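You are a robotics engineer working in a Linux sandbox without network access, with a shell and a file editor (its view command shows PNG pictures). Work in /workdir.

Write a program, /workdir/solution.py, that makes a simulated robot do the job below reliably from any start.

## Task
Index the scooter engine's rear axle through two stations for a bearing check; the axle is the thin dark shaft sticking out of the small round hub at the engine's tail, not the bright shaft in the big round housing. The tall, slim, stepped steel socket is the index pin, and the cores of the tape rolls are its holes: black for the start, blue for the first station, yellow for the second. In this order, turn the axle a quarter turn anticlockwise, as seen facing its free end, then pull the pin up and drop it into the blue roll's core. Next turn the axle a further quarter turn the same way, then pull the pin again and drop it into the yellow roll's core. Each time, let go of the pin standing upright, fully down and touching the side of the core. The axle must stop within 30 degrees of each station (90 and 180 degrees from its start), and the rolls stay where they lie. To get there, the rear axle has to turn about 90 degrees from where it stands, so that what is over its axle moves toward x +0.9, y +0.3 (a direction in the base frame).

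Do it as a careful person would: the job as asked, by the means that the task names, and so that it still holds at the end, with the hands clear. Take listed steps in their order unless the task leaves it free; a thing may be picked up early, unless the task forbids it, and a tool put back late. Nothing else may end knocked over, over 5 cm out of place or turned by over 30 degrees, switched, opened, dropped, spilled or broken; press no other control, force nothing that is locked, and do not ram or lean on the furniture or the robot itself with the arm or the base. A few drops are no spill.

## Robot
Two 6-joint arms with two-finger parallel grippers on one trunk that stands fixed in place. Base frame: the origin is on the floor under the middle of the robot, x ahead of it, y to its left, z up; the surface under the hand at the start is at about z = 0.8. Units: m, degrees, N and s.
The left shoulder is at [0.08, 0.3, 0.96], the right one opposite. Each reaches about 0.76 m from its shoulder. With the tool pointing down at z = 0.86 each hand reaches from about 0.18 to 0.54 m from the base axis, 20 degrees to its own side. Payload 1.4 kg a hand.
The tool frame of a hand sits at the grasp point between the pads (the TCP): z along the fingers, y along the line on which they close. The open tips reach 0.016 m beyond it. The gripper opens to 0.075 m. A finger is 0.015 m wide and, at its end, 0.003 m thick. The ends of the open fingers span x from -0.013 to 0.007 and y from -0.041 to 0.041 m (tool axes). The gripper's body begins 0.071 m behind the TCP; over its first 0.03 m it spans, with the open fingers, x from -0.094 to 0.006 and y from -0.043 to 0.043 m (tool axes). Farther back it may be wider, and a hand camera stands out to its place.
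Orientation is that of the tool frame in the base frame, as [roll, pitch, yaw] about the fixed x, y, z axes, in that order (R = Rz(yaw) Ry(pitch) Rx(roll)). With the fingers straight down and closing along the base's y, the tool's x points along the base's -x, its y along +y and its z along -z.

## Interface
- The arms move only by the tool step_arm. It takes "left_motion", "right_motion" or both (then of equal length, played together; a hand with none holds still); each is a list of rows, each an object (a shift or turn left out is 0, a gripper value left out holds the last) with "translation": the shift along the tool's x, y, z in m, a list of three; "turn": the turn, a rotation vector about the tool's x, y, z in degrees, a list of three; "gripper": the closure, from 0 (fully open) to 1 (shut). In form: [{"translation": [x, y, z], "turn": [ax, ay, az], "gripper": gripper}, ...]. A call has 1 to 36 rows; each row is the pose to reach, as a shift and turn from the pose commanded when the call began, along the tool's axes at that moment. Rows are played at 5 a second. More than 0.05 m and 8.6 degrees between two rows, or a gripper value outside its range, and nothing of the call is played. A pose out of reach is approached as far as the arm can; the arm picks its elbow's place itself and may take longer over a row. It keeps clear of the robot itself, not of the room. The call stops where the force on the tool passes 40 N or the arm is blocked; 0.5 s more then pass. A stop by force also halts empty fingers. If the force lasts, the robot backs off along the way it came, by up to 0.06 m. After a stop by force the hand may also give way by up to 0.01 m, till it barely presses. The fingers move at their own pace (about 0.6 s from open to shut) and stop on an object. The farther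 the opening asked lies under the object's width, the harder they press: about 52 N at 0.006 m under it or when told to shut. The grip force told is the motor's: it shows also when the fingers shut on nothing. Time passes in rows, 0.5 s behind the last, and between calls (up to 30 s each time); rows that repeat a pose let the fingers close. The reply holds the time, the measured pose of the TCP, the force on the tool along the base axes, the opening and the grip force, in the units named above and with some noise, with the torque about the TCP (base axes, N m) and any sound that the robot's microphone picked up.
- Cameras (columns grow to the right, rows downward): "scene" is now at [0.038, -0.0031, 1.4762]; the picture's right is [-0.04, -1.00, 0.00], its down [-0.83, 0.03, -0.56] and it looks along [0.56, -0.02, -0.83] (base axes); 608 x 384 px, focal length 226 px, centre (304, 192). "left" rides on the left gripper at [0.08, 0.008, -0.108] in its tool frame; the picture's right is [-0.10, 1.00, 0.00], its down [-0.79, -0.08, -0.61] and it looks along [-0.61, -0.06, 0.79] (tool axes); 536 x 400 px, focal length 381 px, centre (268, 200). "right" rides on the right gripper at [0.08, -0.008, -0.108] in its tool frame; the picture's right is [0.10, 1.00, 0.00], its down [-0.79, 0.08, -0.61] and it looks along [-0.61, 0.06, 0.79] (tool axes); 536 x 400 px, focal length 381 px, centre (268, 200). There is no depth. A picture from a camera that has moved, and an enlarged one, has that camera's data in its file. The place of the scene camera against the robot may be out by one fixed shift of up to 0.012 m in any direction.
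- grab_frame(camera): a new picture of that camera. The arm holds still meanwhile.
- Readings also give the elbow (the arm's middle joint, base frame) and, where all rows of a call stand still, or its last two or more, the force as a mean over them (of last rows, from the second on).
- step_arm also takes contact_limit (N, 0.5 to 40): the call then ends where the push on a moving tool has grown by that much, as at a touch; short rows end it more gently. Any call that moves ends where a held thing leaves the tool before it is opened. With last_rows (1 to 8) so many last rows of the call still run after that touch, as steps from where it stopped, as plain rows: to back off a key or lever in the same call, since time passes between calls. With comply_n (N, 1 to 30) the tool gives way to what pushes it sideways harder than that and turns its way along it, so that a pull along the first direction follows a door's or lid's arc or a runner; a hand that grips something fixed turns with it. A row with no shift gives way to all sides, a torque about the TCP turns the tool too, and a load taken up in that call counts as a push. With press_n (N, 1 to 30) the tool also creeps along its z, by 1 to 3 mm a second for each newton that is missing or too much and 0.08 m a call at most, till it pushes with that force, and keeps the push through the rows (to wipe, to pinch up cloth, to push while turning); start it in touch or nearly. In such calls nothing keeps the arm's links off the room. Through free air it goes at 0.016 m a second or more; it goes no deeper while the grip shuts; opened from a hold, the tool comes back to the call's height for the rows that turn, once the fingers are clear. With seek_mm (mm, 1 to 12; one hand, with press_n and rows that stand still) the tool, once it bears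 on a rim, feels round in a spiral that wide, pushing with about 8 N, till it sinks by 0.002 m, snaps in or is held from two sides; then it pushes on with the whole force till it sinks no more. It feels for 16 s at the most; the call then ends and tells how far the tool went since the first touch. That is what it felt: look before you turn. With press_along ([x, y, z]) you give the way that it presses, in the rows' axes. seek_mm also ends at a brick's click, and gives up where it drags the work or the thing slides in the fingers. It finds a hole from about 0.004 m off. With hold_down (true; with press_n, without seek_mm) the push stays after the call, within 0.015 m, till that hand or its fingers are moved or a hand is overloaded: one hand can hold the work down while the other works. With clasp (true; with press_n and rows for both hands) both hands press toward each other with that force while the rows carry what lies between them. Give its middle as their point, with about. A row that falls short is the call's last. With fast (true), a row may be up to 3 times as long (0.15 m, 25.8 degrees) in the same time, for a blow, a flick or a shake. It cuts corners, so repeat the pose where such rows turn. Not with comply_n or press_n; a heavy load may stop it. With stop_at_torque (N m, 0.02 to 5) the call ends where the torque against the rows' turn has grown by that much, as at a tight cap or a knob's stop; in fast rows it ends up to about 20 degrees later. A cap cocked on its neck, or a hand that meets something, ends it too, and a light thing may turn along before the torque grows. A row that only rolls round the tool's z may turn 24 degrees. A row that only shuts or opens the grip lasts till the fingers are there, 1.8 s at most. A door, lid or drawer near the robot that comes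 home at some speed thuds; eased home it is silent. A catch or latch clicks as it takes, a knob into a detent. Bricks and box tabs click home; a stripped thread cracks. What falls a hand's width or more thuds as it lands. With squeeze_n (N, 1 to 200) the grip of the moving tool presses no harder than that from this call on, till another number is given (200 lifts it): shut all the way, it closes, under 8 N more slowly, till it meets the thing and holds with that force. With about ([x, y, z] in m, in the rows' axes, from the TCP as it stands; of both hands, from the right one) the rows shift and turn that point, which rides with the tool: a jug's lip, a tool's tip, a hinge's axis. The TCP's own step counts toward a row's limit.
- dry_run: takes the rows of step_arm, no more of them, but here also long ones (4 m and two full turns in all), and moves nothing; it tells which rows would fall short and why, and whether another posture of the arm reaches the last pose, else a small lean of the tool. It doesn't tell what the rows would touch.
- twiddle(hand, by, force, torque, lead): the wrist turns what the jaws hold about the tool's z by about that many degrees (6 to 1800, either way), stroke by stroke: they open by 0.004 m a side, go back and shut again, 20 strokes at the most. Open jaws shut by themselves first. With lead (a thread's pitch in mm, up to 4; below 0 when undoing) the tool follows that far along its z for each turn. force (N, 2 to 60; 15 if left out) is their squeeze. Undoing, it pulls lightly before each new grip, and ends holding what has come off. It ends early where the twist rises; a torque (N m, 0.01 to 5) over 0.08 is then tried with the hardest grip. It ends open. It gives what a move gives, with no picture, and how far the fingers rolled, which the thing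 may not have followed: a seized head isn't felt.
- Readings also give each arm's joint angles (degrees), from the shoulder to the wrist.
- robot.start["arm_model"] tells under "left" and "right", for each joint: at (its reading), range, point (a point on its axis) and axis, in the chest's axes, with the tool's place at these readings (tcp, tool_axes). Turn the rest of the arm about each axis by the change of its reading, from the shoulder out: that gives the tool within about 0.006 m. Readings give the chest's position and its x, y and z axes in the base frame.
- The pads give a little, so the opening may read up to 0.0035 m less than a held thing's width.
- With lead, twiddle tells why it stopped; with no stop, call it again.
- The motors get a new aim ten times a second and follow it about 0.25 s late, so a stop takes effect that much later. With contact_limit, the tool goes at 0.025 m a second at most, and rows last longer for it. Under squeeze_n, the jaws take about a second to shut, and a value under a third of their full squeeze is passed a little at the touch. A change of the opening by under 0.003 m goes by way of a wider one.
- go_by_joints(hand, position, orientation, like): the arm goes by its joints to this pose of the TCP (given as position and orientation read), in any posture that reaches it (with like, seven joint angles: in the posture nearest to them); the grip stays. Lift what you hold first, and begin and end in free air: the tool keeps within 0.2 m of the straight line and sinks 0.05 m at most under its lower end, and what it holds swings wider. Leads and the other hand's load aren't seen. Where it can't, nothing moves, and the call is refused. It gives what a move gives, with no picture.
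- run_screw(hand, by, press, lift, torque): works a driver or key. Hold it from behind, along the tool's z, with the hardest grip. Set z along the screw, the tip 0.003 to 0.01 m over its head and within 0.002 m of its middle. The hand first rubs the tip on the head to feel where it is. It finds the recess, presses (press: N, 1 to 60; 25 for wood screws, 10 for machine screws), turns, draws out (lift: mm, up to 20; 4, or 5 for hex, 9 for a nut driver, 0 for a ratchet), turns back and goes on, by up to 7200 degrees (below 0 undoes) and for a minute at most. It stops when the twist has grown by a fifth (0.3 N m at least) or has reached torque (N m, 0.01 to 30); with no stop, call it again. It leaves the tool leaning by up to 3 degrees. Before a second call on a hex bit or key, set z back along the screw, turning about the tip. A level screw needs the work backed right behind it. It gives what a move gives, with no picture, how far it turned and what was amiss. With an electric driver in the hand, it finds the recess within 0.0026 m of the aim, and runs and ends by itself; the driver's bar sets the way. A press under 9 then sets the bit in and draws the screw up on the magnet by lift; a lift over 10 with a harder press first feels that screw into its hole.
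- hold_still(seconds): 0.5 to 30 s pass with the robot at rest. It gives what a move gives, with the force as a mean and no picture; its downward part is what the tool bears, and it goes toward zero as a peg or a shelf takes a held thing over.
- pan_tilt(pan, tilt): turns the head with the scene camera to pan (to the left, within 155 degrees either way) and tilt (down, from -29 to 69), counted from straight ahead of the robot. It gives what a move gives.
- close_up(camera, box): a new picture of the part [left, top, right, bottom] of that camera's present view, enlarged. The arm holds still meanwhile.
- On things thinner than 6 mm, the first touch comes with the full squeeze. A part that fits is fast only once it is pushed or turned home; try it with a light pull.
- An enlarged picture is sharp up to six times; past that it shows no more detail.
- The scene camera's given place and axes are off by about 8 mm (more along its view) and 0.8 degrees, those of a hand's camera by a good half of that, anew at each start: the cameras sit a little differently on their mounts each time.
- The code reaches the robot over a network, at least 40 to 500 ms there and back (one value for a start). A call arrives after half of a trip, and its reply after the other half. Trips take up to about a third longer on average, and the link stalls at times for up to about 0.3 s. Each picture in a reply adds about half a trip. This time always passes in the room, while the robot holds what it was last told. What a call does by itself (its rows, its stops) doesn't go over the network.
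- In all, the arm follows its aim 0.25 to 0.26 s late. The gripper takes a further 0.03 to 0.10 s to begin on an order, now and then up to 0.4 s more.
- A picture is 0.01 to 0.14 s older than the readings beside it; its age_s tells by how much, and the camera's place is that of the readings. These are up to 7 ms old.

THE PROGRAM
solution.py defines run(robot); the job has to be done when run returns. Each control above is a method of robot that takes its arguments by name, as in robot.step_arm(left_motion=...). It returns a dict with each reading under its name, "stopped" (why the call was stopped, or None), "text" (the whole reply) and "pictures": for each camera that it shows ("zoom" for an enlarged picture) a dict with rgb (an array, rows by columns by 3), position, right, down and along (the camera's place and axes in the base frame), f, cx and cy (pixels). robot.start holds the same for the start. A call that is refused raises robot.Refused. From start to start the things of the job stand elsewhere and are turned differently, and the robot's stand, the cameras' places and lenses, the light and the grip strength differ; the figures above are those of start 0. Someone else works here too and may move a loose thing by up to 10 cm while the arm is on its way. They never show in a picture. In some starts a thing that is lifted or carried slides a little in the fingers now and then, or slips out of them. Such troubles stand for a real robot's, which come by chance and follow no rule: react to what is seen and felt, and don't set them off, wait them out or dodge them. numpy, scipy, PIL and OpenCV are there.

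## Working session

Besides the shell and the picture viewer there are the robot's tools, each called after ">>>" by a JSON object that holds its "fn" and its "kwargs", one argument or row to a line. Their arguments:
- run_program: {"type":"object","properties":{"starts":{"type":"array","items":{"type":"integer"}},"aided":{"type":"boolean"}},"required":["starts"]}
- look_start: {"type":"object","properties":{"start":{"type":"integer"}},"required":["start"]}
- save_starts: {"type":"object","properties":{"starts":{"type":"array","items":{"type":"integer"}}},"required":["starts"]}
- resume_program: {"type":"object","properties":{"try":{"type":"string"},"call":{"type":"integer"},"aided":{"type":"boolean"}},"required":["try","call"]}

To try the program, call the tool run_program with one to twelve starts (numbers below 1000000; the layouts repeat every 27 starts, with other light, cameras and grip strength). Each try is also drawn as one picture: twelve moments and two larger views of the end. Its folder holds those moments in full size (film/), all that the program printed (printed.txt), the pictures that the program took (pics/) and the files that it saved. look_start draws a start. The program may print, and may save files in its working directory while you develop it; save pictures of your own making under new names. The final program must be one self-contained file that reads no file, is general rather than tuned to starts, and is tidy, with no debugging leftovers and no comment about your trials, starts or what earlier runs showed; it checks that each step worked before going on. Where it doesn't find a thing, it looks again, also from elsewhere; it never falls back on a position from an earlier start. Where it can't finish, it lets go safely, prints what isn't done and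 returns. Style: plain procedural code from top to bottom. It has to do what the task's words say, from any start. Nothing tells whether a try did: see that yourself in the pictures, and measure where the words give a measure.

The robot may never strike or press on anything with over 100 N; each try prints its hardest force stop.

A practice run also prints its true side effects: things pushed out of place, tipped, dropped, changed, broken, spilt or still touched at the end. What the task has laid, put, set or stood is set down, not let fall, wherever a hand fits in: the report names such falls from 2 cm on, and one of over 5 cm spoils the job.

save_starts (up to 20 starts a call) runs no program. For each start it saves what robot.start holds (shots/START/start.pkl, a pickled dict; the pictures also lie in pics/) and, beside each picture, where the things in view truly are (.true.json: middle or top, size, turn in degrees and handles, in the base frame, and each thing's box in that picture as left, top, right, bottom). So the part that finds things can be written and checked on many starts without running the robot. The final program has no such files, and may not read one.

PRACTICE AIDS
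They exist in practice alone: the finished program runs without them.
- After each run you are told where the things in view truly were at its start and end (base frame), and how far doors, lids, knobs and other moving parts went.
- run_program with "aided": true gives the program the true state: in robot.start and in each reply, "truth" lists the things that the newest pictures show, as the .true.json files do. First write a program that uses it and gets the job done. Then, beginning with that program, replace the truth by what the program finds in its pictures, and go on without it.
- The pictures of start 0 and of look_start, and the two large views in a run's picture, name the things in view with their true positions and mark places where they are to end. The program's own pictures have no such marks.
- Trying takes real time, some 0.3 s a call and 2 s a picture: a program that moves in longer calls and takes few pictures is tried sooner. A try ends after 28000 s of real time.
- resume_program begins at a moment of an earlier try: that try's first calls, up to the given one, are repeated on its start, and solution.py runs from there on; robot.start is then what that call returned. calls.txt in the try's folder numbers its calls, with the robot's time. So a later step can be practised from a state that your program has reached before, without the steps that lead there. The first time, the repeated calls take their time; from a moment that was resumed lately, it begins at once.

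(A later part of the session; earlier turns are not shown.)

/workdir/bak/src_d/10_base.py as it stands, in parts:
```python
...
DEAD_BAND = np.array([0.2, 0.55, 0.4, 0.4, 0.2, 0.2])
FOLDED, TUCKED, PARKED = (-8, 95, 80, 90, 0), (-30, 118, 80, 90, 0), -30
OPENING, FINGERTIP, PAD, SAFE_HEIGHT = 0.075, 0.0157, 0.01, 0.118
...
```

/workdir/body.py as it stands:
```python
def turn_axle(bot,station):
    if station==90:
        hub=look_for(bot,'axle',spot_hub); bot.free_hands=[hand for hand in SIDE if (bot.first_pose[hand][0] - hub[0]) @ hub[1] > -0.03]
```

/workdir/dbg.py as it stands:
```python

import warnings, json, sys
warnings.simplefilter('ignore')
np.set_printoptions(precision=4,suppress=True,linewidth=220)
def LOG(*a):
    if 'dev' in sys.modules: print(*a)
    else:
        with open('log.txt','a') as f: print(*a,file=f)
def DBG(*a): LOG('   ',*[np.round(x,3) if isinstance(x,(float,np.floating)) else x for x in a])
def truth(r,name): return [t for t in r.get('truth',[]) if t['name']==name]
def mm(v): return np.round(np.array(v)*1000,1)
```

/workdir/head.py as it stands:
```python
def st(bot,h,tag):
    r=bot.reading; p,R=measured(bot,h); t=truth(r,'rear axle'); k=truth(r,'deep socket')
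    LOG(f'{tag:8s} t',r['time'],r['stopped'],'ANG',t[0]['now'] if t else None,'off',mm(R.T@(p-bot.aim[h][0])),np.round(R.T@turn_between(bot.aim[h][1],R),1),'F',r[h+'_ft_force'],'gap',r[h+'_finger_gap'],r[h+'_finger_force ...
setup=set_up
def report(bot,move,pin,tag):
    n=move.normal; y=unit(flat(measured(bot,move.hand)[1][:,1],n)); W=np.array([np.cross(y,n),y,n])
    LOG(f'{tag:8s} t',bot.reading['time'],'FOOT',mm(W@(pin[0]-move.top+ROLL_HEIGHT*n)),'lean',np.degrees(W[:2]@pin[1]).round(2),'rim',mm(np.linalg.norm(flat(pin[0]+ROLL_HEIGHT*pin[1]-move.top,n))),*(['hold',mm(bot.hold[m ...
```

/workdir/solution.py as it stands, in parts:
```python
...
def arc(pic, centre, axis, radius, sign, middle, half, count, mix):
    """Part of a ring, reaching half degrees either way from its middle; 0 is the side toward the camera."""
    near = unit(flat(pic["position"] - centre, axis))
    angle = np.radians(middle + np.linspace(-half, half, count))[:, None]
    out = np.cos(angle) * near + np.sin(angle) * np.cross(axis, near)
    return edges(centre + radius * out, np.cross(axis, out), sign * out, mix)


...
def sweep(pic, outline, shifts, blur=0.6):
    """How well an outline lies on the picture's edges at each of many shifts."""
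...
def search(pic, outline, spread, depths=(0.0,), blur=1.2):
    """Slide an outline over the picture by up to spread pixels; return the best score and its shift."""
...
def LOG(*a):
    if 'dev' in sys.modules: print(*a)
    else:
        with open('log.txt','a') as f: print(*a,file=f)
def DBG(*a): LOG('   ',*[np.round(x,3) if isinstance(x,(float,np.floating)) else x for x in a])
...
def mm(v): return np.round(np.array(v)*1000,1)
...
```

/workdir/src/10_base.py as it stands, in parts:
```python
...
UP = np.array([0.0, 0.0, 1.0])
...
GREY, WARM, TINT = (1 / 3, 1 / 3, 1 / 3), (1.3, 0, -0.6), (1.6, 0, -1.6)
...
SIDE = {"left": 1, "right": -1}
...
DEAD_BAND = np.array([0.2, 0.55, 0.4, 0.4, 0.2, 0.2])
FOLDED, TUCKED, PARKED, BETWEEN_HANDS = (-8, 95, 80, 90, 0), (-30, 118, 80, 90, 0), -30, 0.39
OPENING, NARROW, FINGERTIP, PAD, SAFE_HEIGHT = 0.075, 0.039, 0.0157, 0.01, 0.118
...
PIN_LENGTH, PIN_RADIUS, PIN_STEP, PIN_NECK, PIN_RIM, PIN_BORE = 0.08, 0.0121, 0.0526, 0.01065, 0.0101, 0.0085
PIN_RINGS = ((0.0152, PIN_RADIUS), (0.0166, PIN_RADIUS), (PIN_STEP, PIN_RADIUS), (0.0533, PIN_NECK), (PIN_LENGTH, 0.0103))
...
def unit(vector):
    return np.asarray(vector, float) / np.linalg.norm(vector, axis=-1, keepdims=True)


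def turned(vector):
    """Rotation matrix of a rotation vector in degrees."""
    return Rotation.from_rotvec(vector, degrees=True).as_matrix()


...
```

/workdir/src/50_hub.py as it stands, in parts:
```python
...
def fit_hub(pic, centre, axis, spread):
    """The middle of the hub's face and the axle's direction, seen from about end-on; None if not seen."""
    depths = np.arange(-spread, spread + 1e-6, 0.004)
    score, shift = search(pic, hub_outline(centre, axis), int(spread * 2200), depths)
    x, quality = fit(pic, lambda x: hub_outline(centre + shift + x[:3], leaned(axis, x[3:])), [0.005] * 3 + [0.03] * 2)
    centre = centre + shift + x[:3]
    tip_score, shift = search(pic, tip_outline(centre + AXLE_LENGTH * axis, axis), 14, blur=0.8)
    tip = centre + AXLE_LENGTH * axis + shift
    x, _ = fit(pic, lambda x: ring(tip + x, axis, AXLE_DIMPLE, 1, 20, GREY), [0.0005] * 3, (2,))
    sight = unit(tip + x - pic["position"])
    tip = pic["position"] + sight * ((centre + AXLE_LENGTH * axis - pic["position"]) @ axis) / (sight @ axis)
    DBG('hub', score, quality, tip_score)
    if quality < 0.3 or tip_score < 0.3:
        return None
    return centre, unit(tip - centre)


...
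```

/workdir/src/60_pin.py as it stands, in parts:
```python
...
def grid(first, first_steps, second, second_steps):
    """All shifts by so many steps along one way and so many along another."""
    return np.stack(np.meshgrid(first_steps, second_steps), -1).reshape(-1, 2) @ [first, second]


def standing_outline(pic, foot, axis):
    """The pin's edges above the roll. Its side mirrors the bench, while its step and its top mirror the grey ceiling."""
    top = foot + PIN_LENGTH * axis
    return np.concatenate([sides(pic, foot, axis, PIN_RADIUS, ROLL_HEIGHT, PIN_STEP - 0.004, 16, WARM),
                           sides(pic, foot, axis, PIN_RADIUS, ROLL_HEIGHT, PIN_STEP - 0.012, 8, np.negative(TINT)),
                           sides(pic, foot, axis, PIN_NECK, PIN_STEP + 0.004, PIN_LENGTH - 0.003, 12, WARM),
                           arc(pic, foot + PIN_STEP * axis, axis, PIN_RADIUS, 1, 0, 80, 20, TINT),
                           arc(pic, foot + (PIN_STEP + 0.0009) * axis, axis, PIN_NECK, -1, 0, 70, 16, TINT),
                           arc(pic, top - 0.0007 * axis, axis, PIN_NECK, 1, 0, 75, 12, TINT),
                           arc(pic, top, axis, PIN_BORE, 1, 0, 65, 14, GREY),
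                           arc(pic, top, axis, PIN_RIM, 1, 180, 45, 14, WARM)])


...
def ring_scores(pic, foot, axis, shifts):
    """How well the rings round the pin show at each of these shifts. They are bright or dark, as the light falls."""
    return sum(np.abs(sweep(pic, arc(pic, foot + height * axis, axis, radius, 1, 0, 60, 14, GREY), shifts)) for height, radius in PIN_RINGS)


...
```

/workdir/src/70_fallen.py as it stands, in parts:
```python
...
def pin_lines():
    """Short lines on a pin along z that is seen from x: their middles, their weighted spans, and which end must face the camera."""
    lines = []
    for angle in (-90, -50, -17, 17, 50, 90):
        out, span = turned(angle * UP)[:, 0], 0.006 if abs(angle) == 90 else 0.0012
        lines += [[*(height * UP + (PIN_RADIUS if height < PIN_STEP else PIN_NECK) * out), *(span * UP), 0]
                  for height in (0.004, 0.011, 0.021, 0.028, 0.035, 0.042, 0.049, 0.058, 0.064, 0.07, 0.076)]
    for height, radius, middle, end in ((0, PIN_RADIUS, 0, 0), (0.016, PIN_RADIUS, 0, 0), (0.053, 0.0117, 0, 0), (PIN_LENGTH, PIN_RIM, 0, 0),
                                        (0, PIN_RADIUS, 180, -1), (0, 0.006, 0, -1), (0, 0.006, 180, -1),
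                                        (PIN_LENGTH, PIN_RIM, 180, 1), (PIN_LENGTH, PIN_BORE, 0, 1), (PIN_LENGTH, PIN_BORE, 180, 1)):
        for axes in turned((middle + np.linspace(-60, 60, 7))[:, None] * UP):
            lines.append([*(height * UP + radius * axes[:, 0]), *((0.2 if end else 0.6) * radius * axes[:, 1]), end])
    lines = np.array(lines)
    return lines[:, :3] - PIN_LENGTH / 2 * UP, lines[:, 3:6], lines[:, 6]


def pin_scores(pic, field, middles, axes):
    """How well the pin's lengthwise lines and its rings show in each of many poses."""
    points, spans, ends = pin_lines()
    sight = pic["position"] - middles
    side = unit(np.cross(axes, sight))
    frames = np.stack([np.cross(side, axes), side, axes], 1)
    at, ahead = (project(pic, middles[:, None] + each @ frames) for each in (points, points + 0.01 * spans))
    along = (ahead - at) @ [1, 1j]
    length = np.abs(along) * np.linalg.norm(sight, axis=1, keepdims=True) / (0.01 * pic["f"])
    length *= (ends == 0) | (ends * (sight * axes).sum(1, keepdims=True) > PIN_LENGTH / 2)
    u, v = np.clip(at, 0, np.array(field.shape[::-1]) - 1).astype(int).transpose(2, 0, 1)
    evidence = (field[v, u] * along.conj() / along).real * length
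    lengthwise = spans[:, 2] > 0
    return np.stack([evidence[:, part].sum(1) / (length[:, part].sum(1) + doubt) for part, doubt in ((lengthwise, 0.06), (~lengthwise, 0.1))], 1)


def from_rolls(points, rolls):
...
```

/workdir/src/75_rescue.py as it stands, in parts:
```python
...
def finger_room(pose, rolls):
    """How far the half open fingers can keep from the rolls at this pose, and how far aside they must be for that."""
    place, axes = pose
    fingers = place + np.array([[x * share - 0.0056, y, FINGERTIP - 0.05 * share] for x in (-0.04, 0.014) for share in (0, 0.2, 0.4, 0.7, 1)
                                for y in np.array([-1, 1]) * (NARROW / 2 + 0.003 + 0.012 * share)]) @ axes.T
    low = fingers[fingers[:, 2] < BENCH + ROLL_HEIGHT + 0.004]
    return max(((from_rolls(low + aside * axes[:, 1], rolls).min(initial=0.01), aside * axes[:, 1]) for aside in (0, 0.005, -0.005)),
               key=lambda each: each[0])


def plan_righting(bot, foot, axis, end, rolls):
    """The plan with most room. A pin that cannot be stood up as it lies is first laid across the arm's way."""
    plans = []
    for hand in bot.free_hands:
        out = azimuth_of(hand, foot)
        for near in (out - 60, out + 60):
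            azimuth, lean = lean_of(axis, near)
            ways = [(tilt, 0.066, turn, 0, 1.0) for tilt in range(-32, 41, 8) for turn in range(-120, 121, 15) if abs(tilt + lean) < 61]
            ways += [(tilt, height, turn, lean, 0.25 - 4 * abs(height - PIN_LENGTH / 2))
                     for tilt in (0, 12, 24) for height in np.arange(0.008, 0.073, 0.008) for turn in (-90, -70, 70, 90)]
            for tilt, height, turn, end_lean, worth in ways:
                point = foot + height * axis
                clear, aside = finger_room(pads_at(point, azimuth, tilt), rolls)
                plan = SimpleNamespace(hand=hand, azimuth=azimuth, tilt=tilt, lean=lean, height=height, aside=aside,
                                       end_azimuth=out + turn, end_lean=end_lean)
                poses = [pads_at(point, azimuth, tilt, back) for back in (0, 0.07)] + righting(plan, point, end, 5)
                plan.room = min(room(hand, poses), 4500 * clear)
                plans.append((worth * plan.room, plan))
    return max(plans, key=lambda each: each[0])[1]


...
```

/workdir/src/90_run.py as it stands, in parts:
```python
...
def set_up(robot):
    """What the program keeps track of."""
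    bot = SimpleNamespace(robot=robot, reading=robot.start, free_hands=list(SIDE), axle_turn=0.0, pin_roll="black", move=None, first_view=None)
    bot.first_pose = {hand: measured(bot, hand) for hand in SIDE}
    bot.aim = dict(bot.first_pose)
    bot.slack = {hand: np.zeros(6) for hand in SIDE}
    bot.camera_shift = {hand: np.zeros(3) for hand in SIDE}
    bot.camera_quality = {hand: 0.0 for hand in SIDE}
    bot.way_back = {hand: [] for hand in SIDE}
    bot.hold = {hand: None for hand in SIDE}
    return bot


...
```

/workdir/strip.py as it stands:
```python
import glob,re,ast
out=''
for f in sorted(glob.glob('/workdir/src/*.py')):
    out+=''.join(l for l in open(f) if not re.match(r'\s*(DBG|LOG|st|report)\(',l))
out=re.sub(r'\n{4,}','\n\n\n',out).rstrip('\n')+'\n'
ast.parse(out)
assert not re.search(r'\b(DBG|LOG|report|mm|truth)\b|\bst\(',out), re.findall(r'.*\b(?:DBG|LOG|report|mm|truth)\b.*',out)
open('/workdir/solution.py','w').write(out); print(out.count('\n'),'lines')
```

```bash
cd /workdir && for s in 124 133 131 130 103 109; do echo "== $s $(grep -E "^    play|stirred|TROUBLE" runs/034_start$s/log.txt | tr '\n' '|' | sed -E 's/ +/ /g')"; done; python3 strip.py; cp solution.py clean_b.py; awk '{ if (length($0)>140) print NR": "length($0) }' solution.py | wc -l; python3 - <<'EOF'
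import ast,re,builtins
src=open('/workdir/solution.py').read(); t=ast.parse(src)
defs=[n.name for n in t.body if isinstance(n,(ast.FunctionDef,ast.ClassDef))]
for n in t.body:
    if isinstance(n,ast.Assign):
        defs+=[x.id for tg in n.targets for x in ast.walk(tg) if isinstance(x,ast.Name)]
used=[x.id for x in ast.walk(t) if isinstance(x,ast.Name) and isinstance(x.ctx,ast.Load)]
print('unused',[d for d in defs if d not in used]); print('dups',{d for d in defs if defs.count(d)>1})
for fn in [n for n in t.body if isinstance(n,ast.FunctionDef)]:
    st={x.id for x in ast.walk(fn) if isinstance(x,ast.Name) and isinstance(x.ctx,ast.Store)}|{a.arg for x in ast.walk(fn) if isinstance(x,ast.arguments) for a in x.args+[y for y in (x.vararg,x.kwarg) if y]}|{x.name for x in ast.walk(fn) if isinstance(x,(ast.FunctionDef,ast.ExceptHandler))}
    ld={x.id for x in ast.walk(fn) if isinstance(x,ast.Name) and isinstance(x.ctx,ast.Load)}
    un=[v for v in st-ld if v!='_' and v!=fn.name]; miss=[v for v in ld-st if v not in defs and not hasattr(builtins,v) and v not in ('np','cv2','ndimage','least_squares','Rotation','SimpleNamespace')]
    if un or miss: print(fn.name,un,miss)
print(max(len(l) for l in src.split('\n')))
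for k,l in enumerate(src.split('\n')):
    if len(l)>135: print(k+1,len(l),l.strip()[:60])
EOF
```

```text
== 124  play 0.8 gap 63.6 clear 2.6 tip 10.9| stirred 1.3| play 0.3 gap 65.5 clear 2.2 tip 10.0| stirred 0.6|
== 133  play 0 gap 61.0 clear 5.0 tip 9.9| stirred 1.9| play 0 gap 65.3 clear 2.5 tip 10.2| stirred 1.8|
== 131  play 0.2 gap 65.4 clear 2.3 tip 10.8| stirred 1.6| play 0 gap 64.8 clear 2.8 tip 10.2| stirred 1.6|
== 130  play 0.0 gap 63.5 clear 3.5 tip 8.7| stirred 1.3| play 0 gap 66.8 clear 1.8 tip 11.8| stirred 1.2|
== 103  play 0.4 gap 64.9 clear 2.4 tip 10.2| stirred 2.0| play 0 gap 64.3 clear 3.1 tip 11.4| stirred 1.7|
== 109  play 0 gap 66.6 clear 1.9 tip 9.8| stirred 1.1| play 0 gap 62.1 clear 4.2 tip 11.1| stirred 1.2|
1311 lines
3
unused ['run', 'BETWEEN_HANDS']
dups set()
fit_hub ['score'] []
145
789 140 return sum(np.abs(sweep(pic, arc(pic, foot + height * axis, 
795 137 shifts = grid(axis, np.arange(-0.045, 0.01, 0.0003), unit(np
1076 141 for height, radius, middle, end in ((0, PIN_RADIUS, 0, 0), (
1098 145 return np.stack([evidence[:, part].sum(1) / (length[:, part]
1200 140 fingers = place + np.array([[x * share - 0.0056, y, FINGERTI
1214 136 ways = [(tilt, 0.066, turn, 0, 1.0) for tilt in range(-32, 4
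1271 143 bot = SimpleNamespace(robot=robot, reading=robot.start, free
```

```bash
cd /workdir && python3 - <<'EOF'
def sub(f,a,b):
    s=open(f).read(); assert s.count(a)==1,(f,a,s.count(a)); open(f,'w').write(s.replace(a,b))
sub('src/10_base.py','FOLDED, TUCKED, PARKED, BETWEEN_HANDS = (-8, 95, 80, 90, 0), (-30, 118, 80, 90, 0), -30, 0.39','FOLDED, TUCKED, PARKED = (-8, 95, 80, 90, 0), (-30, 118, 80, 90, 0), -30')
sub('src/50_hub.py','    score, shift = search(pic, hub_outline','    _, shift = search(pic, hub_outline')
sub('src/50_hub.py',"DBG('hub', score, quality","DBG('hub', quality")
sub('src/60_pin.py','''    return sum(np.abs(sweep(pic, arc(pic, foot + height * axis, axis, radius, 1, 0, 60, 14, GREY), shifts)) for height, radius in PIN_RINGS)
''','''    rings = [arc(pic, foot + height * axis, axis, radius, 1, 0, 60, 14, GREY) for height, radius in PIN_RINGS]
    return sum(np.abs(sweep(pic, each, shifts)) for each in rings)
''')
sub('src/60_pin.py','''    top = foot + PIN_LENGTH * axis
    shifts = grid(axis, np.arange(-0.045, 0.01, 0.0003), unit(np.cross(axis, pic["position"] - foot)), np.arange(-0.002, 0.0021, 0.0004))
''','''    top, sideways = foot + PIN_LENGTH * axis, unit(np.cross(axis, pic["position"] - foot))
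    shifts = grid(axis, np.arange(-0.045, 0.01, 0.0003), sideways, np.arange(-0.002, 0.0021, 0.0004))
''')
sub('src/70_fallen.py','''    for height, radius, middle, end in ((0, PIN_RADIUS, 0, 0), (0.016, PIN_RADIUS, 0, 0), (0.053, 0.0117, 0, 0), (PIN_LENGTH, PIN_RIM, 0, 0),
                                        (0, PIN_RADIUS, 180, -1), (0, 0.006, 0, -1), (0, 0.006, 180, -1),
                                        (PIN_LENGTH, PIN_RIM, 180, 1), (PIN_LENGTH, PIN_BORE, 0, 1), (PIN_LENGTH, PIN_BORE, 180, 1)):
''','''    round_side = (0, PIN_RADIUS, 0, 0), (0.016, PIN_RADIUS, 0, 0), (0.053, 0.0117, 0, 0), (PIN_LENGTH, PIN_RIM, 0, 0)
    on_foot = (0, PIN_RADIUS, 180, -1), (0, 0.006, 0, -1), (0, 0.006, 180, -1)
    on_top = (PIN_LENGTH, PIN_RIM, 180, 1), (PIN_LENGTH, PIN_BORE, 0, 1), (PIN_LENGTH, PIN_BORE, 180, 1)
    for height, radius, middle, end in round_side + on_foot + on_top:
''')
sub('src/70_fallen.py','''    return np.stack([evidence[:, part].sum(1) / (length[:, part].sum(1) + doubt) for part, doubt in ((lengthwise, 0.06), (~lengthwise, 0.1))], 1)
''','''    return np.stack([evidence[:, part].sum(1) / (length[:, part].sum(1) + doubt)
                     for part, doubt in ((lengthwise, 0.06), (~lengthwise, 0.1))], 1)
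''')
sub('src/75_rescue.py','''    fingers = place + np.array([[x * share - 0.0056, y, FINGERTIP - 0.05 * share] for x in (-0.04, 0.014) for share in (0, 0.2, 0.4, 0.7, 1)
                                for y in np.array([-1, 1]) * (NARROW / 2 + 0.003 + 0.012 * share)]) @ axes.T
''','''    fingers = place + np.array([[flare * up - 0.0056, side * (NARROW / 2 + 0.003 + 0.24 * up), FINGERTIP - up]
                                for flare in (-0.8, 0.28) for side in (-1, 1) for up in (0, 0.01, 0.02, 0.035, 0.05)]) @ axes.T
''')
sub('src/75_rescue.py','''            ways = [(tilt, 0.066, turn, 0, 1.0) for tilt in range(-32, 41, 8) for turn in range(-120, 121, 15) if abs(tilt + lean) < 61]
''','''            ways = [(tilt, 0.066, turn, 0, 1.0)
                    for tilt in range(-32, 41, 8) for turn in range(-120, 121, 15) if abs(tilt + lean) < 61]
''')
sub('src/90_run.py','''    bot = SimpleNamespace(robot=robot, reading=robot.start, free_hands=list(SIDE), axle_turn=0.0, pin_roll="black", move=None, first_view=None)
''','''    bot = SimpleNamespace(robot=robot, reading=robot.start, free_hands=list(SIDE), first_view=None,
                          axle_turn=0.0, pin_roll="black", move=None)
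''')
EOF
cat > body_moved.py <<'EOF'
_look=look_for; _M=SimpleNamespace(n=0,rng=None)
def look_for(bot,name,spot,*a):
    r=_look(bot,name,spot,*a)
    if _M.rng is None: _M.rng=np.random.default_rng(int(bot.robot.start['pictures']['scene']['rgb'].sum())); _M.done=set()
    key=(name,bot.step)
    if key in (('the blue roll','blue'),('the blue roll','yellow')) and key not in _M.done:
        _M.done.add(key)
        while True:
            d=turned(_M.rng.uniform(0,360)*UP)[:,0]*_M.rng.uniform(0.06,0.1)
            if 0.28<(r+d)[0]<0.46: break
        LOG('MOVED',key,mm(d)); r=r+d
    return r
def turn_axle(bot,station):
    bot.step='blue' if station==90 else 'yellow'
    if station==90:
        hub=look_for(bot,'axle',spot_hub); bot.free_hands=[hand for hand in SIDE if (bot.first_pose[hand][0] - hub[0]) @ hub[1] > -0.03]
EOF
cp body_moved.py body.py; ./build.sh; python3 -c "import ast;ast.parse(open('/workdir/solution.py').read())"
```

```text
(no output)
```

>>> {"fn": "run_program", "kwargs": {
  "starts": [125,127,128,131,132],
  "aided": true
}}

```text
start 125: the program ran to its end; ended at 282 s after 243 calls; force stops 0; side effects: none; picture: runs/035_start125/film.png
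truly, at the start (base frame, m): rear axle middle [0.758, -0.187, 0.909], turned to 0.0 degrees (shut 0.0, open 360.0); deep socket middle [0.45, 0.15, 0.84], turned -90.0 degrees; insulating tape middle [0.327, 0.044, 0.809], turned -149.0 degrees; insulating tape middle [0.362, -0.061, 0.809], turned 10.0 degrees; centre stand middle [0.412, -0.356, 0.905], turned to -0.0 degrees (shut 85.0, open 0.0); insulating tape middle [0.45, 0.15, 0.809], turned -90.0 degrees; long string of old sealant middle [0.504, -0.353, 0.802]; grey hose middle [0.584, -0.108, 0.844]; grease brush middle [0.63, 0.24, 0.808], turned 2.0 degrees; water pump pliers middle [0.631, -0.334, 0.809], turned -90.0 degrees; gearbox cover middle [0.597, 0.439, 0.807], turned -86.0 degrees; pliers handle middle [0.628, -0.318, 0.81], turned to -0.0 degrees (shut -3.0, open 28.0); piston middle [0.67, 0.29, 0.823], turned -70.0 degrees; crankcase bolt middle [0.555, -0.291, 1.102], turned -161.0 degrees; crankcase bolt middle [0.502, -0.307, 1.145], turned -161.0 degrees; scooter engine middle [0.631, -0.376, 1.034], turned -161.0 degrees
truly, at the end (base frame, m): rear axle middle [0.758, -0.187, 0.909], turned to 0.0 degrees (shut 0.0, open 360.0); deep socket middle [0.361, -0.056, 0.84], turned -36.0 degrees; insulating tape middle [0.327, 0.044, 0.809], turned -150.0 degrees; insulating tape middle [0.363, -0.061, 0.809], turned 11.0 degrees; centre stand middle [0.412, -0.356, 0.905], turned to -0.0 degrees (shut 85.0, open 0.0); lighter flint wheel middle [0.326, -0.537, 0.865], turned to -0.0 degrees (shut 0.0, open 360.0); lighter gas key middle [0.321, -0.539, 0.859], slid to -0.0 (shut 0.0, open 0.003); engine spark plug middle [0.404, -0.396, 1.173], turned to 0.0 degrees (shut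 0.0, open 360.0); crankcase bolt middle [0.456, -0.333, 1.082], turned -161.0 degrees; lighter middle [0.329, -0.537, 0.834], turned -165.0 degrees; crankshaft middle [0.514, -0.278, 1.063], turned to 0.0 degrees (shut 0.0, open 360.0); crankcase bolt middle [0.502, -0.307, 1.145], turned -161.0 degrees; long string of old sealant middle [0.504, -0.353, 0.802]; short string of old sealant middle [0.511, -0.348, 0.802]; crankcase bolt middle [0.535, -0.332, 1.182], turned -161.0 degrees; insulating tape middle [0.448, 0.151, 0.809], turned -90.0 degrees
truly, parts that move: rear axle turns from 0 (shut) to 360 (open) degrees: 0 at the start, 0 to 0 on the way, 0 at the end; centre stand turns from 85 (shut) to 0 (open) degrees: -0 at the start, -0 to -0 on the way, -0 at the end; pliers handle turns from -3 (shut) to 28 (open) degrees: -0 at the start, -0 to -0 on the way, -0 at the end; engine spark plug turns from 0 (shut) to 360 (open) degrees: 0 at the start, 0 to 0 on the way, 0 at the end; crankshaft turns from 0 (shut) to 360 (open) degrees: 0 at the start, 0 to 0 on the way, 0 at the end; clear box lid turns from 0 (shut) to 170 (open) degrees: 69 at the start, 69 to 69 on the way, 69 at the end; lighter flint wheel turns from 0 (shut) to 360 (open) degrees: -0 at the start, -0 to -0 on the way, -0 at the end; lighter gas key slides from 0 (shut) to 3 (open) mm: -0 at the start, -0 to -0 on the way, -0 at the end
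Trouble: the yellow roll is not where it was
Done.

start 127: the program ran to its end; ended at 197 s after 188 calls; force stops 0; side effects: none; picture: runs/035_start127/film.png
truly, at the start (base frame, m): rear axle middle [0.708, -0.137, 0.909], turned to 0.0 degrees (shut 0.0, open 360.0); deep socket middle [0.4, 0.2, 0.84], turned -90.0 degrees; insulating tape middle [0.36, 0.054, 0.809], turned -22.0 degrees; insulating tape middle [0.356, -0.05, 0.809], turned -140.0 degrees; lighter flint wheel middle [0.276, -0.487, 0.865], turned to -0.0 degrees (shut 0.0, open 360.0); lighter gas key middle [0.271, -0.489, 0.859], slid to -0.0 (shut 0.0, open 0.003); engine spark plug middle [0.354, -0.346, 1.173], turned to 0.0 degrees (shut 0.0, open 360.0); lighter middle [0.279, -0.487, 0.834], turned -165.0 degrees; centre stand middle [0.362, -0.306, 0.905], turned to -0.0 degrees (shut 85.0, open 0.0); crankcase bolt middle [0.406, -0.283, 1.082], turned -161.0 degrees; insulating tape middle [0.4, 0.2, 0.809], turned -90.0 degrees; clear box lid middle [0.331, -0.653, 0.854], turned to 69.0 degrees (shut 0.0, open 170.0); ratchet middle [0.388, -0.572, 0.811], turned 129.0 degrees; crankcase bolt middle [0.452, -0.257, 1.145], turned -161.0 degrees; crankshaft middle [0.464, -0.228, 1.063], turned to 0.0 degrees (shut 0.0, open 360.0); clear plastic box middle [0.313, -0.67, 0.811], turned 132.0 degrees
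truly, at the end (base frame, m): rear axle middle [0.708, -0.137, 0.909], turned to 0.0 degrees (shut 0.0, open 360.0); deep socket middle [0.359, -0.049, 0.84], turned -123.0 degrees; insulating tape middle [0.359, 0.055, 0.809], turned -23.0 degrees; insulating tape middle [0.354, -0.052, 0.809], turned -141.0 degrees; centre stand middle [0.362, -0.306, 0.905], turned to -0.0 degrees (shut 85.0, open 0.0); lighter flint wheel middle [0.276, -0.487, 0.865], turned to -0.0 degrees (shut 0.0, open 360.0); lighter gas key middle [0.271, -0.489, 0.859], slid to -0.0 (shut 0.0, open 0.003); engine spark plug middle [0.354, -0.346, 1.173], turned to 0.0 degrees (shut 0.0, open 360.0); lighter middle [0.279, -0.487, 0.834], turned -165.0 degrees; crankcase bolt middle [0.406, -0.283, 1.082], turned -161.0 degrees; crankshaft middle [0.464, -0.228, 1.063], turned to 0.0 degrees (shut 0.0, open 360.0); crankcase bolt middle [0.452, -0.257, 1.145], turned -161.0 degrees; insulating tape middle [0.398, 0.201, 0.809], turned -90.0 degrees; long string of old sealant middle [0.454, -0.303, 0.802]; short string of old sealant middle [0.461, -0.298, 0.802]; crankcase bolt middle [0.485, -0.282, 1.182], turned -161.0 degrees
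truly, parts that move: rear axle turns from 0 (shut) to 360 (open) degrees: 0 at the start, 0 to 0 on the way, 0 at the end; lighter flint wheel turns from 0 (shut) to 360 (open) degrees: -0 at the start, -0 to -0 on the way, -0 at the end; lighter gas key slides from 0 (shut) to 3 (open) mm: -0 at the start, -0 to -0 on the way, -0 at the end; engine spark plug turns from 0 (shut) to 360 (open) degrees: 0 at the start, 0 to 0 on the way, 0 at the end; centre stand turns from 85 (shut) to 0 (open) degrees: -0 at the start, -0 to -0 on the way, -0 at the end; clear box lid turns from 0 (shut) to 170 (open) degrees: 69 at the start, 69 to 69 on the way, 69 at the end; crankshaft turns from 0 (shut) to 360 (open) degrees: 0 at the start, 0 to 0 on the way, 0 at the end; pliers handle turns from -3 (shut) to 28 (open) degrees: -0 at the start, -0 to -0 on the way, -0 at the end
Trouble: the hand did not find the blue roll
Done.

start 128: the program ran to its end; ended at 193 s after 140 calls; force stops 0; side effects: none; picture: runs/035_start128/film.png
truly, at the start (base frame, m): rear axle middle [0.708, -0.087, 0.909], turned to 0.0 degrees (shut 0.0, open 360.0); deep socket middle [0.4, 0.25, 0.84], turned -90.0 degrees; insulating tape middle [0.303, 0.118, 0.809], turned -55.0 degrees; insulating tape middle [0.423, -0.002, 0.809], turned 50.0 degrees; lighter flint wheel middle [0.276, -0.437, 0.865], turned to -0.0 degrees (shut 0.0, open 360.0); lighter gas key middle [0.271, -0.439, 0.859], slid to -0.0 (shut 0.0, open 0.003); lighter middle [0.279, -0.437, 0.834], turned -165.0 degrees; clear box lid middle [0.331, -0.603, 0.854], turned to 69.0 degrees (shut 0.0, open 170.0); insulating tape middle [0.4, 0.25, 0.809], turned -90.0 degrees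; engine spark plug middle [0.354, -0.296, 1.173], turned to 0.0 degrees (shut 0.0, open 360.0); ratchet middle [0.388, -0.522, 0.811], turned 129.0 degrees; centre stand middle [0.362, -0.256, 0.905], turned to -0.0 degrees (shut 85.0, open 0.0); clear plastic box middle [0.313, -0.62, 0.811], turned 132.0 degrees; crankcase bolt middle [0.406, -0.233, 1.082], turned -161.0 degrees; ratchet socket middle [0.447, -0.565, 0.811], turned to 0.0 degrees (shut 0.0, open 360.0); impact driver middle [0.391, -0.75, 0.928], turned 103.0 degrees
truly, at the end (base frame, m): rear axle middle [0.708, -0.087, 0.909], turned to 0.0 degrees (shut 0.0, open 360.0); deep socket middle [0.428, 0.0, 0.84], turned -123.0 degrees; insulating tape middle [0.302, 0.122, 0.809], turned -54.0 degrees; insulating tape middle [0.423, -0.003, 0.809], turned 51.0 degrees; lighter flint wheel middle [0.276, -0.437, 0.865], turned to -0.0 degrees (shut 0.0, open 360.0); lighter gas key middle [0.271, -0.439, 0.859], slid to -0.0 (shut 0.0, open 0.003); lighter middle [0.279, -0.437, 0.834], turned -165.0 degrees; centre stand middle [0.362, -0.256, 0.905], turned to -0.0 degrees (shut 85.0, open 0.0); engine spark plug middle [0.354, -0.296, 1.173], turned to 0.0 degrees (shut 0.0, open 360.0); clear box lid middle [0.331, -0.603, 0.854], turned to 69.0 degrees (shut 0.0, open 170.0); insulating tape middle [0.4, 0.25, 0.809], turned -90.0 degrees; ratchet middle [0.388, -0.522, 0.811], turned 129.0 degrees; crankshaft middle [0.464, -0.178, 1.063], turned to 0.0 degrees (shut 0.0, open 360.0); clear plastic box middle [0.313, -0.62, 0.811], turned 132.0 degrees; long string of old sealant middle [0.454, -0.253, 0.802]; short string of old sealant middle [0.461, -0.248, 0.802]
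truly, parts that move: rear axle turns from 0 (shut) to 360 (open) degrees: 0 at the start, 0 to 0 on the way, 0 at the end; lighter flint wheel turns from 0 (shut) to 360 (open) degrees: -0 at the start, -0 to -0 on the way, -0 at the end; lighter gas key slides from 0 (shut) to 3 (open) mm: -0 at the start, -0 to -0 on the way, -0 at the end; clear box lid turns from 0 (shut) to 170 (open) degrees: 69 at the start, 69 to 69 on the way, 69 at the end; engine spark plug turns from 0 (shut) to 360 (open) degrees: 0 at the start, 0 to 0 on the way, 0 at the end; centre stand turns from 85 (shut) to 0 (open) degrees: -0 at the start, -0 to -0 on the way, -0 at the end; ratchet socket turns from 0 (shut) to 360 (open) degrees: 0 at the start, 0 to 0 on the way, 0 at the end; crankshaft turns from 0 (shut) to 360 (open) degrees: 0 at the start, 0 to 0 on the way, 0 at the end
Done.

start 131: the program ran to its end; ended at 156 s after 122 calls; force stops 0; side effects: none; picture: runs/035_start131/film.png
truly, at the start (base frame, m): rear axle middle [0.708, -0.187, 0.909], turned to 0.0 degrees (shut 0.0, open 360.0); deep socket middle [0.4, 0.15, 0.84], turned -90.0 degrees; insulating tape middle [0.365, 0.033, 0.809], turned -157.0 degrees; insulating tape middle [0.311, -0.1, 0.809], turned 114.0 degrees; centre stand middle [0.362, -0.356, 0.905], turned to -0.0 degrees (shut 85.0, open 0.0); short string of old sealant middle [0.461, -0.348, 0.802]; long string of old sealant middle [0.454, -0.353, 0.802]; insulating tape middle [0.4, 0.15, 0.809], turned -90.0 degrees; grey hose middle [0.534, -0.108, 0.844]; grease brush middle [0.58, 0.24, 0.808], turned 2.0 degrees; water pump pliers middle [0.581, -0.334, 0.809], turned -90.0 degrees; gearbox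 cover middle [0.547, 0.439, 0.807], turned -86.0 degrees; pliers handle middle [0.578, -0.318, 0.81], turned to -0.0 degrees (shut -3.0, open 28.0); piston middle [0.62, 0.29, 0.823], turned -70.0 degrees; scooter engine middle [0.581, -0.376, 1.034], turned -161.0 degrees; carburettor float bowl middle [0.65, 0.37, 0.813], turned -78.0 degrees
truly, at the end (base frame, m): rear axle middle [0.708, -0.187, 0.909], turned to 0.0 degrees (shut 0.0, open 360.0); deep socket middle [0.311, -0.099, 0.84], turned -123.0 degrees; insulating tape middle [0.362, 0.037, 0.809], turned -157.0 degrees; insulating tape middle [0.306, -0.101, 0.809], turned 112.0 degrees; centre stand middle [0.362, -0.356, 0.905], turned to -0.0 degrees (shut 85.0, open 0.0); engine spark plug middle [0.354, -0.396, 1.173], turned to 0.0 degrees (shut 0.0, open 360.0); lighter middle [0.279, -0.537, 0.834], turned -165.0 degrees; crankshaft middle [0.464, -0.278, 1.063], turned to 0.1 degrees (shut 0.0, open 360.0); crankcase bolt middle [0.452, -0.307, 1.145], turned -161.0 degrees; long string of old sealant middle [0.454, -0.353, 0.802]; crankcase bolt middle [0.485, -0.332, 1.182], turned -161.0 degrees; short string of old sealant middle [0.461, -0.348, 0.802]; insulating tape middle [0.397, 0.151, 0.809], turned -90.0 degrees; ratchet middle [0.388, -0.622, 0.811], turned 129.0 degrees; scooter engine middle [0.581, -0.376, 1.034], turned -161.0 degrees; clear box lid middle [0.331, -0.703, 0.854], turned to 69.0 degrees (shut 0.0, open 170.0)
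truly, parts that move: rear axle turns from 0 (shut) to 360 (open) degrees: 0 at the start, 0 to 0 on the way, 0 at the end; centre stand turns from 85 (shut) to 0 (open) degrees: -0 at the start, -0 to -0 on the way, -0 at the end; pliers handle turns from -3 (shut) to 28 (open) degrees: -0 at the start, -0 to -0 on the way, -0 at the end; battery pack latch turns from 0 (shut) to 14 (open) degrees: -0 at the start, -0 to -0 on the way, -0 at the end; engine spark plug turns from 0 (shut) to 360 (open) degrees: 0 at the start, 0 to 0 on the way, 0 at the end; crankshaft turns from 0 (shut) to 360 (open) degrees: 0.1 at the start, 0.1 to 0.1 on the way, 0.1 at the end; clear box lid turns from 0 (shut) to 170 (open) degrees: 69 at the start, 69 to 69 on the way, 69 at the end
Done.

start 132: the program ran to its end; ended at 148 s after 138 calls; force stops 0; side effects: none; picture: runs/035_start132/film.png
truly, at the start (base frame, m): rear axle middle [0.708, -0.137, 0.909], turned to 0.0 degrees (shut 0.0, open 360.0); deep socket middle [0.4, 0.2, 0.84], turned -90.0 degrees; insulating tape middle [0.385, 0.083, 0.809], turned 95.0 degrees; insulating tape middle [0.387, -0.023, 0.809], turned 15.0 degrees; lighter flint wheel middle [0.276, -0.487, 0.865], turned to -0.0 degrees (shut 0.0, open 360.0); lighter gas key middle [0.271, -0.489, 0.859], slid to -0.0 (shut 0.0, open 0.003); lighter middle [0.279, -0.487, 0.834], turned -165.0 degrees; engine spark plug middle [0.354, -0.346, 1.173], turned to 0.0 degrees (shut 0.0, open 360.0); centre stand middle [0.362, -0.306, 0.905], turned to -0.0 degrees (shut 85.0, open 0.0); crankcase bolt middle [0.406, -0.283, 1.082], turned -161.0 degrees; insulating tape middle [0.4, 0.2, 0.809], turned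 -90.0 degrees; clear box lid middle [0.331, -0.653, 0.854], turned to 69.0 degrees (shut 0.0, open 170.0); ratchet middle [0.388, -0.572, 0.811], turned 129.0 degrees; crankcase bolt middle [0.452, -0.257, 1.145], turned -161.0 degrees; clear plastic box middle [0.313, -0.67, 0.811], turned 132.0 degrees; crankshaft middle [0.464, -0.228, 1.063], turned to 0.0 degrees (shut 0.0, open 360.0)
truly, at the end (base frame, m): rear axle middle [0.708, -0.137, 0.909], turned to 0.0 degrees (shut 0.0, open 360.0); deep socket middle [0.389, -0.022, 0.84], turned -122.0 degrees; insulating tape middle [0.383, 0.084, 0.809], turned 96.0 degrees; insulating tape middle [0.385, -0.026, 0.809], turned 18.0 degrees; lighter flint wheel middle [0.276, -0.487, 0.865], turned to -0.0 degrees (shut 0.0, open 360.0); lighter gas key middle [0.271, -0.489, 0.859], slid to -0.0 (shut 0.0, open 0.003); centre stand middle [0.362, -0.306, 0.905], turned to -0.0 degrees (shut 85.0, open 0.0); engine spark plug middle [0.354, -0.346, 1.173], turned to 0.0 degrees (shut 0.0, open 360.0); lighter middle [0.279, -0.487, 0.834], turned -165.0 degrees; crankshaft middle [0.464, -0.228, 1.063], turned to 0.0 degrees (shut 0.0, open 360.0); insulating tape middle [0.396, 0.201, 0.809], turned -89.0 degrees; long string of old sealant middle [0.454, -0.303, 0.802]; ratchet middle [0.388, -0.572, 0.811], turned 129.0 degrees; short string of old sealant middle [0.461, -0.298, 0.802]; clear box lid middle [0.331, -0.653, 0.854], turned to 69.0 degrees (shut 0.0, open 170.0); clear plastic box middle [0.313, -0.67, 0.811], turned 132.0 degrees
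truly, parts that move: rear axle turns from 0 (shut) to 360 (open) degrees: 0 at the start, 0 to 0 on the way, 0 at the end; lighter flint wheel turns from 0 (shut) to 360 (open) degrees: -0 at the start, -0 to -0 on the way, -0 at the end; lighter gas key slides from 0 (shut) to 3 (open) mm: -0 at the start, -0 to -0 on the way, -0 at the end; engine spark plug turns from 0 (shut) to 360 (open) degrees: 0 at the start, 0 to 0 on the way, 0 at the end; centre stand turns from 85 (shut) to 0 (open) degrees: -0 at the start, -0 to -0 on the way, -0 at the end; clear box lid turns from 0 (shut) to 170 (open) degrees: 69 at the start, 69 to 69 on the way, 69 at the end; crankshaft turns from 0 (shut) to 360 (open) degrees: 0 at the start, 0 to 0 on the way, 0 at the end; ratchet reversing lever turns from -25 (shut) to 25 (open) degrees: 25 at the start, 25 to 25 on the way, 25 at the end
Trouble: the hand did not find the blue roll
Done.
```

```bash
cd /workdir && ls && cat build.sh && cat strip.py && cat body.py | head -30 && wc -l src/*.py
```

```text
bak
body.py
body_drop.py
body_full.py
body_moved.py
body_pin.py
body_pinonly.py
body_resume.py
body_topple.py
build.sh
clean.py
clean_a.py
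clean_b.py
dbg.py
dev.py
head.py
kin.py
lg.sh
lg2.sh
lib0.py
main.py
mont.py
my
pics
plan.py
runs
shots
solution.py
src
start0
strip.py
t1.py
t10.py
t11.py
t12.py
t13.py
t14.py
t15.py
t16.py
t17.py
t18.py
t19.py
t2.py
t20.py
t21.py
t22.py
t23.py
t24.py
t25.py
t26.py
t27.py
t28.py
t29.py
t3.py
t30.py
t31.py
t32.py
t33.py
t34.py
t35.py
t36.py
t37.py
t38.py
t39.py
t4.py
t40.py
t41.py
t42.py
t43.py
t44.py
t45.py
t46.py
t47.py
t48.py
t49.py
t5.py
t6.py
t7.py
t8.py
t9.py
tab.py
vis0.py
#!/bin/bash
cd /workdir; cat src/*.py dbg.py head.py body.py > solution.py
import glob,re,ast
out=''
for f in sorted(glob.glob('/workdir/src/*.py')):
    out+=''.join(l for l in open(f) if not re.match(r'\s*(DBG|LOG|st|report)\(',l))
out=re.sub(r'\n{4,}','\n\n\n',out).rstrip('\n')+'\n'
ast.parse(out)
assert not re.search(r'\b(DBG|LOG|report|mm|truth)\b|\bst\(',out), re.findall(r'.*\b(?:DBG|LOG|report|mm|truth)\b.*',out)
open('/workdir/solution.py','w').write(out); print(out.count('\n'),'lines')
_look=look_for; _M=SimpleNamespace(n=0,rng=None)
def look_for(bot,name,spot,*a):
    r=_look(bot,name,spot,*a)
    if _M.rng is None: _M.rng=np.random.default_rng(int(bot.robot.start['pictures']['scene']['rgb'].sum())); _M.done=set()
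    key=(name,bot.step)
    if key in (('the blue roll','blue'),('the blue roll','yellow')) and key not in _M.done:
        _M.done.add(key)
        while True:
            d=turned(_M.rng.uniform(0,360)*UP)[:,0]*_M.rng.uniform(0.06,0.1)
            if 0.28<(r+d)[0]<0.46: break
        LOG('MOVED',key,mm(d)); r=r+d
    return r
def turn_axle(bot,station):
    bot.step='blue' if station==90 else 'yellow'
    if station==90:
        hub=look_for(bot,'axle',spot_hub); bot.free_hands=[hand for hand in SIDE if (bot.first_pose[hand][0] - hub[0]) @ hub[1] > -0.03]
   89 src/10_base.py
  156 src/20_fit.py
  109 src/30_arm.py
   65 src/35_travel.py
   71 src/40_cam.py
  104 src/45_head.py
   46 src/50_hub.py
  111 src/55_axle.py
   64 src/60_pin.py
  264 src/65_move.py
  122 src/70_fallen.py
  101 src/75_rescue.py
   49 src/90_run.py
 1351 total
```

```bash
cd /workdir && cat body_drop.py && cat head.py && cat dbg.py && cp body_drop.py body.py && ./build.sh && python3 -c "import ast;ast.parse(open('solution.py').read())"
```

```text
_play=play; _D=SimpleNamespace(n=0,left=2,rng=None)
def play(bot,hand,poses,closures=None,**o):
    if _D.rng is None: _D.rng=np.random.default_rng(int(bot.robot.start['pictures']['scene']['rgb'].sum())); _D.n=_D.rng.integers(1,11)
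    if bot.hold[hand] is not None and closures is None and _D.left and finger_gap(bot,hand)>0.015:
        _D.n-=1
        if _D.n==0:
            _D.left-=1; _D.n=_D.rng.integers(14,26); k=_D.rng.integers(0,len(poses)); wide=_D.rng.choice([0.027,0.05]); long=_D.rng.choice([1,4])
            poses=poses+[poses[-1]]*6; closures=[1-wide/OPENING if k<=i<k+long+1 else 1 for i in range(len(poses))]
            ok=_play(bot,hand,poses,closures,**o); st(bot,hand,f'DROP {k} {wide} {long}'); return ok
    return _play(bot,hand,poses,closures,**o)
def turn_axle(bot,station):
    if station==90:
        hub=look_for(bot,'axle',spot_hub); bot.free_hands=[hand for hand in SIDE if (bot.first_pose[hand][0] - hub[0]) @ hub[1] > -0.03]
def st(bot,h,tag):
    r=bot.reading; p,R=measured(bot,h); t=truth(r,'rear axle'); k=truth(r,'deep socket')
    LOG(f'{tag:8s} t',r['time'],r['stopped'],'ANG',t[0]['now'] if t else None,'off',mm(R.T@(p-bot.aim[h][0])),np.round(R.T@turn_between(bot.aim[h][1],R),1),'F',r[h+'_ft_force'],'gap',r[h+'_finger_gap'],r[h+'_finger_force'],*([k[0]['centre'],k[0].get('tilt'),[x['centre'][:2] for x in truth(r,'insulating tape')]] if k else []))
setup=set_up
def report(bot,move,pin,tag):
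    n=move.normal; y=unit(flat(measured(bot,move.hand)[1][:,1],n)); W=np.array([np.cross(y,n),y,n])
    LOG(f'{tag:8s} t',bot.reading['time'],'FOOT',mm(W@(pin[0]-move.top+ROLL_HEIGHT*n)),'lean',np.degrees(W[:2]@pin[1]).round(2),'rim',mm(np.linalg.norm(flat(pin[0]+ROLL_HEIGHT*pin[1]-move.top,n))),*(['hold',mm(bot.hold[move.hand][0]),np.degrees(bot.hold[move.hand][1][:2]).round(1)] if tag=='held' else []))

import warnings, json, sys
warnings.simplefilter('ignore')
np.set_printoptions(precision=4,suppress=True,linewidth=220)
def LOG(*a):
    if 'dev' in sys.modules: print(*a)
    else:
        with open('log.txt','a') as f: print(*a,file=f)
def DBG(*a): LOG('   ',*[np.round(x,3) if isinstance(x,(float,np.floating)) else x for x in a])
def truth(r,name): return [t for t in r.get('truth',[]) if t['name']==name]
def mm(v): return np.round(np.array(v)*1000,1)
```

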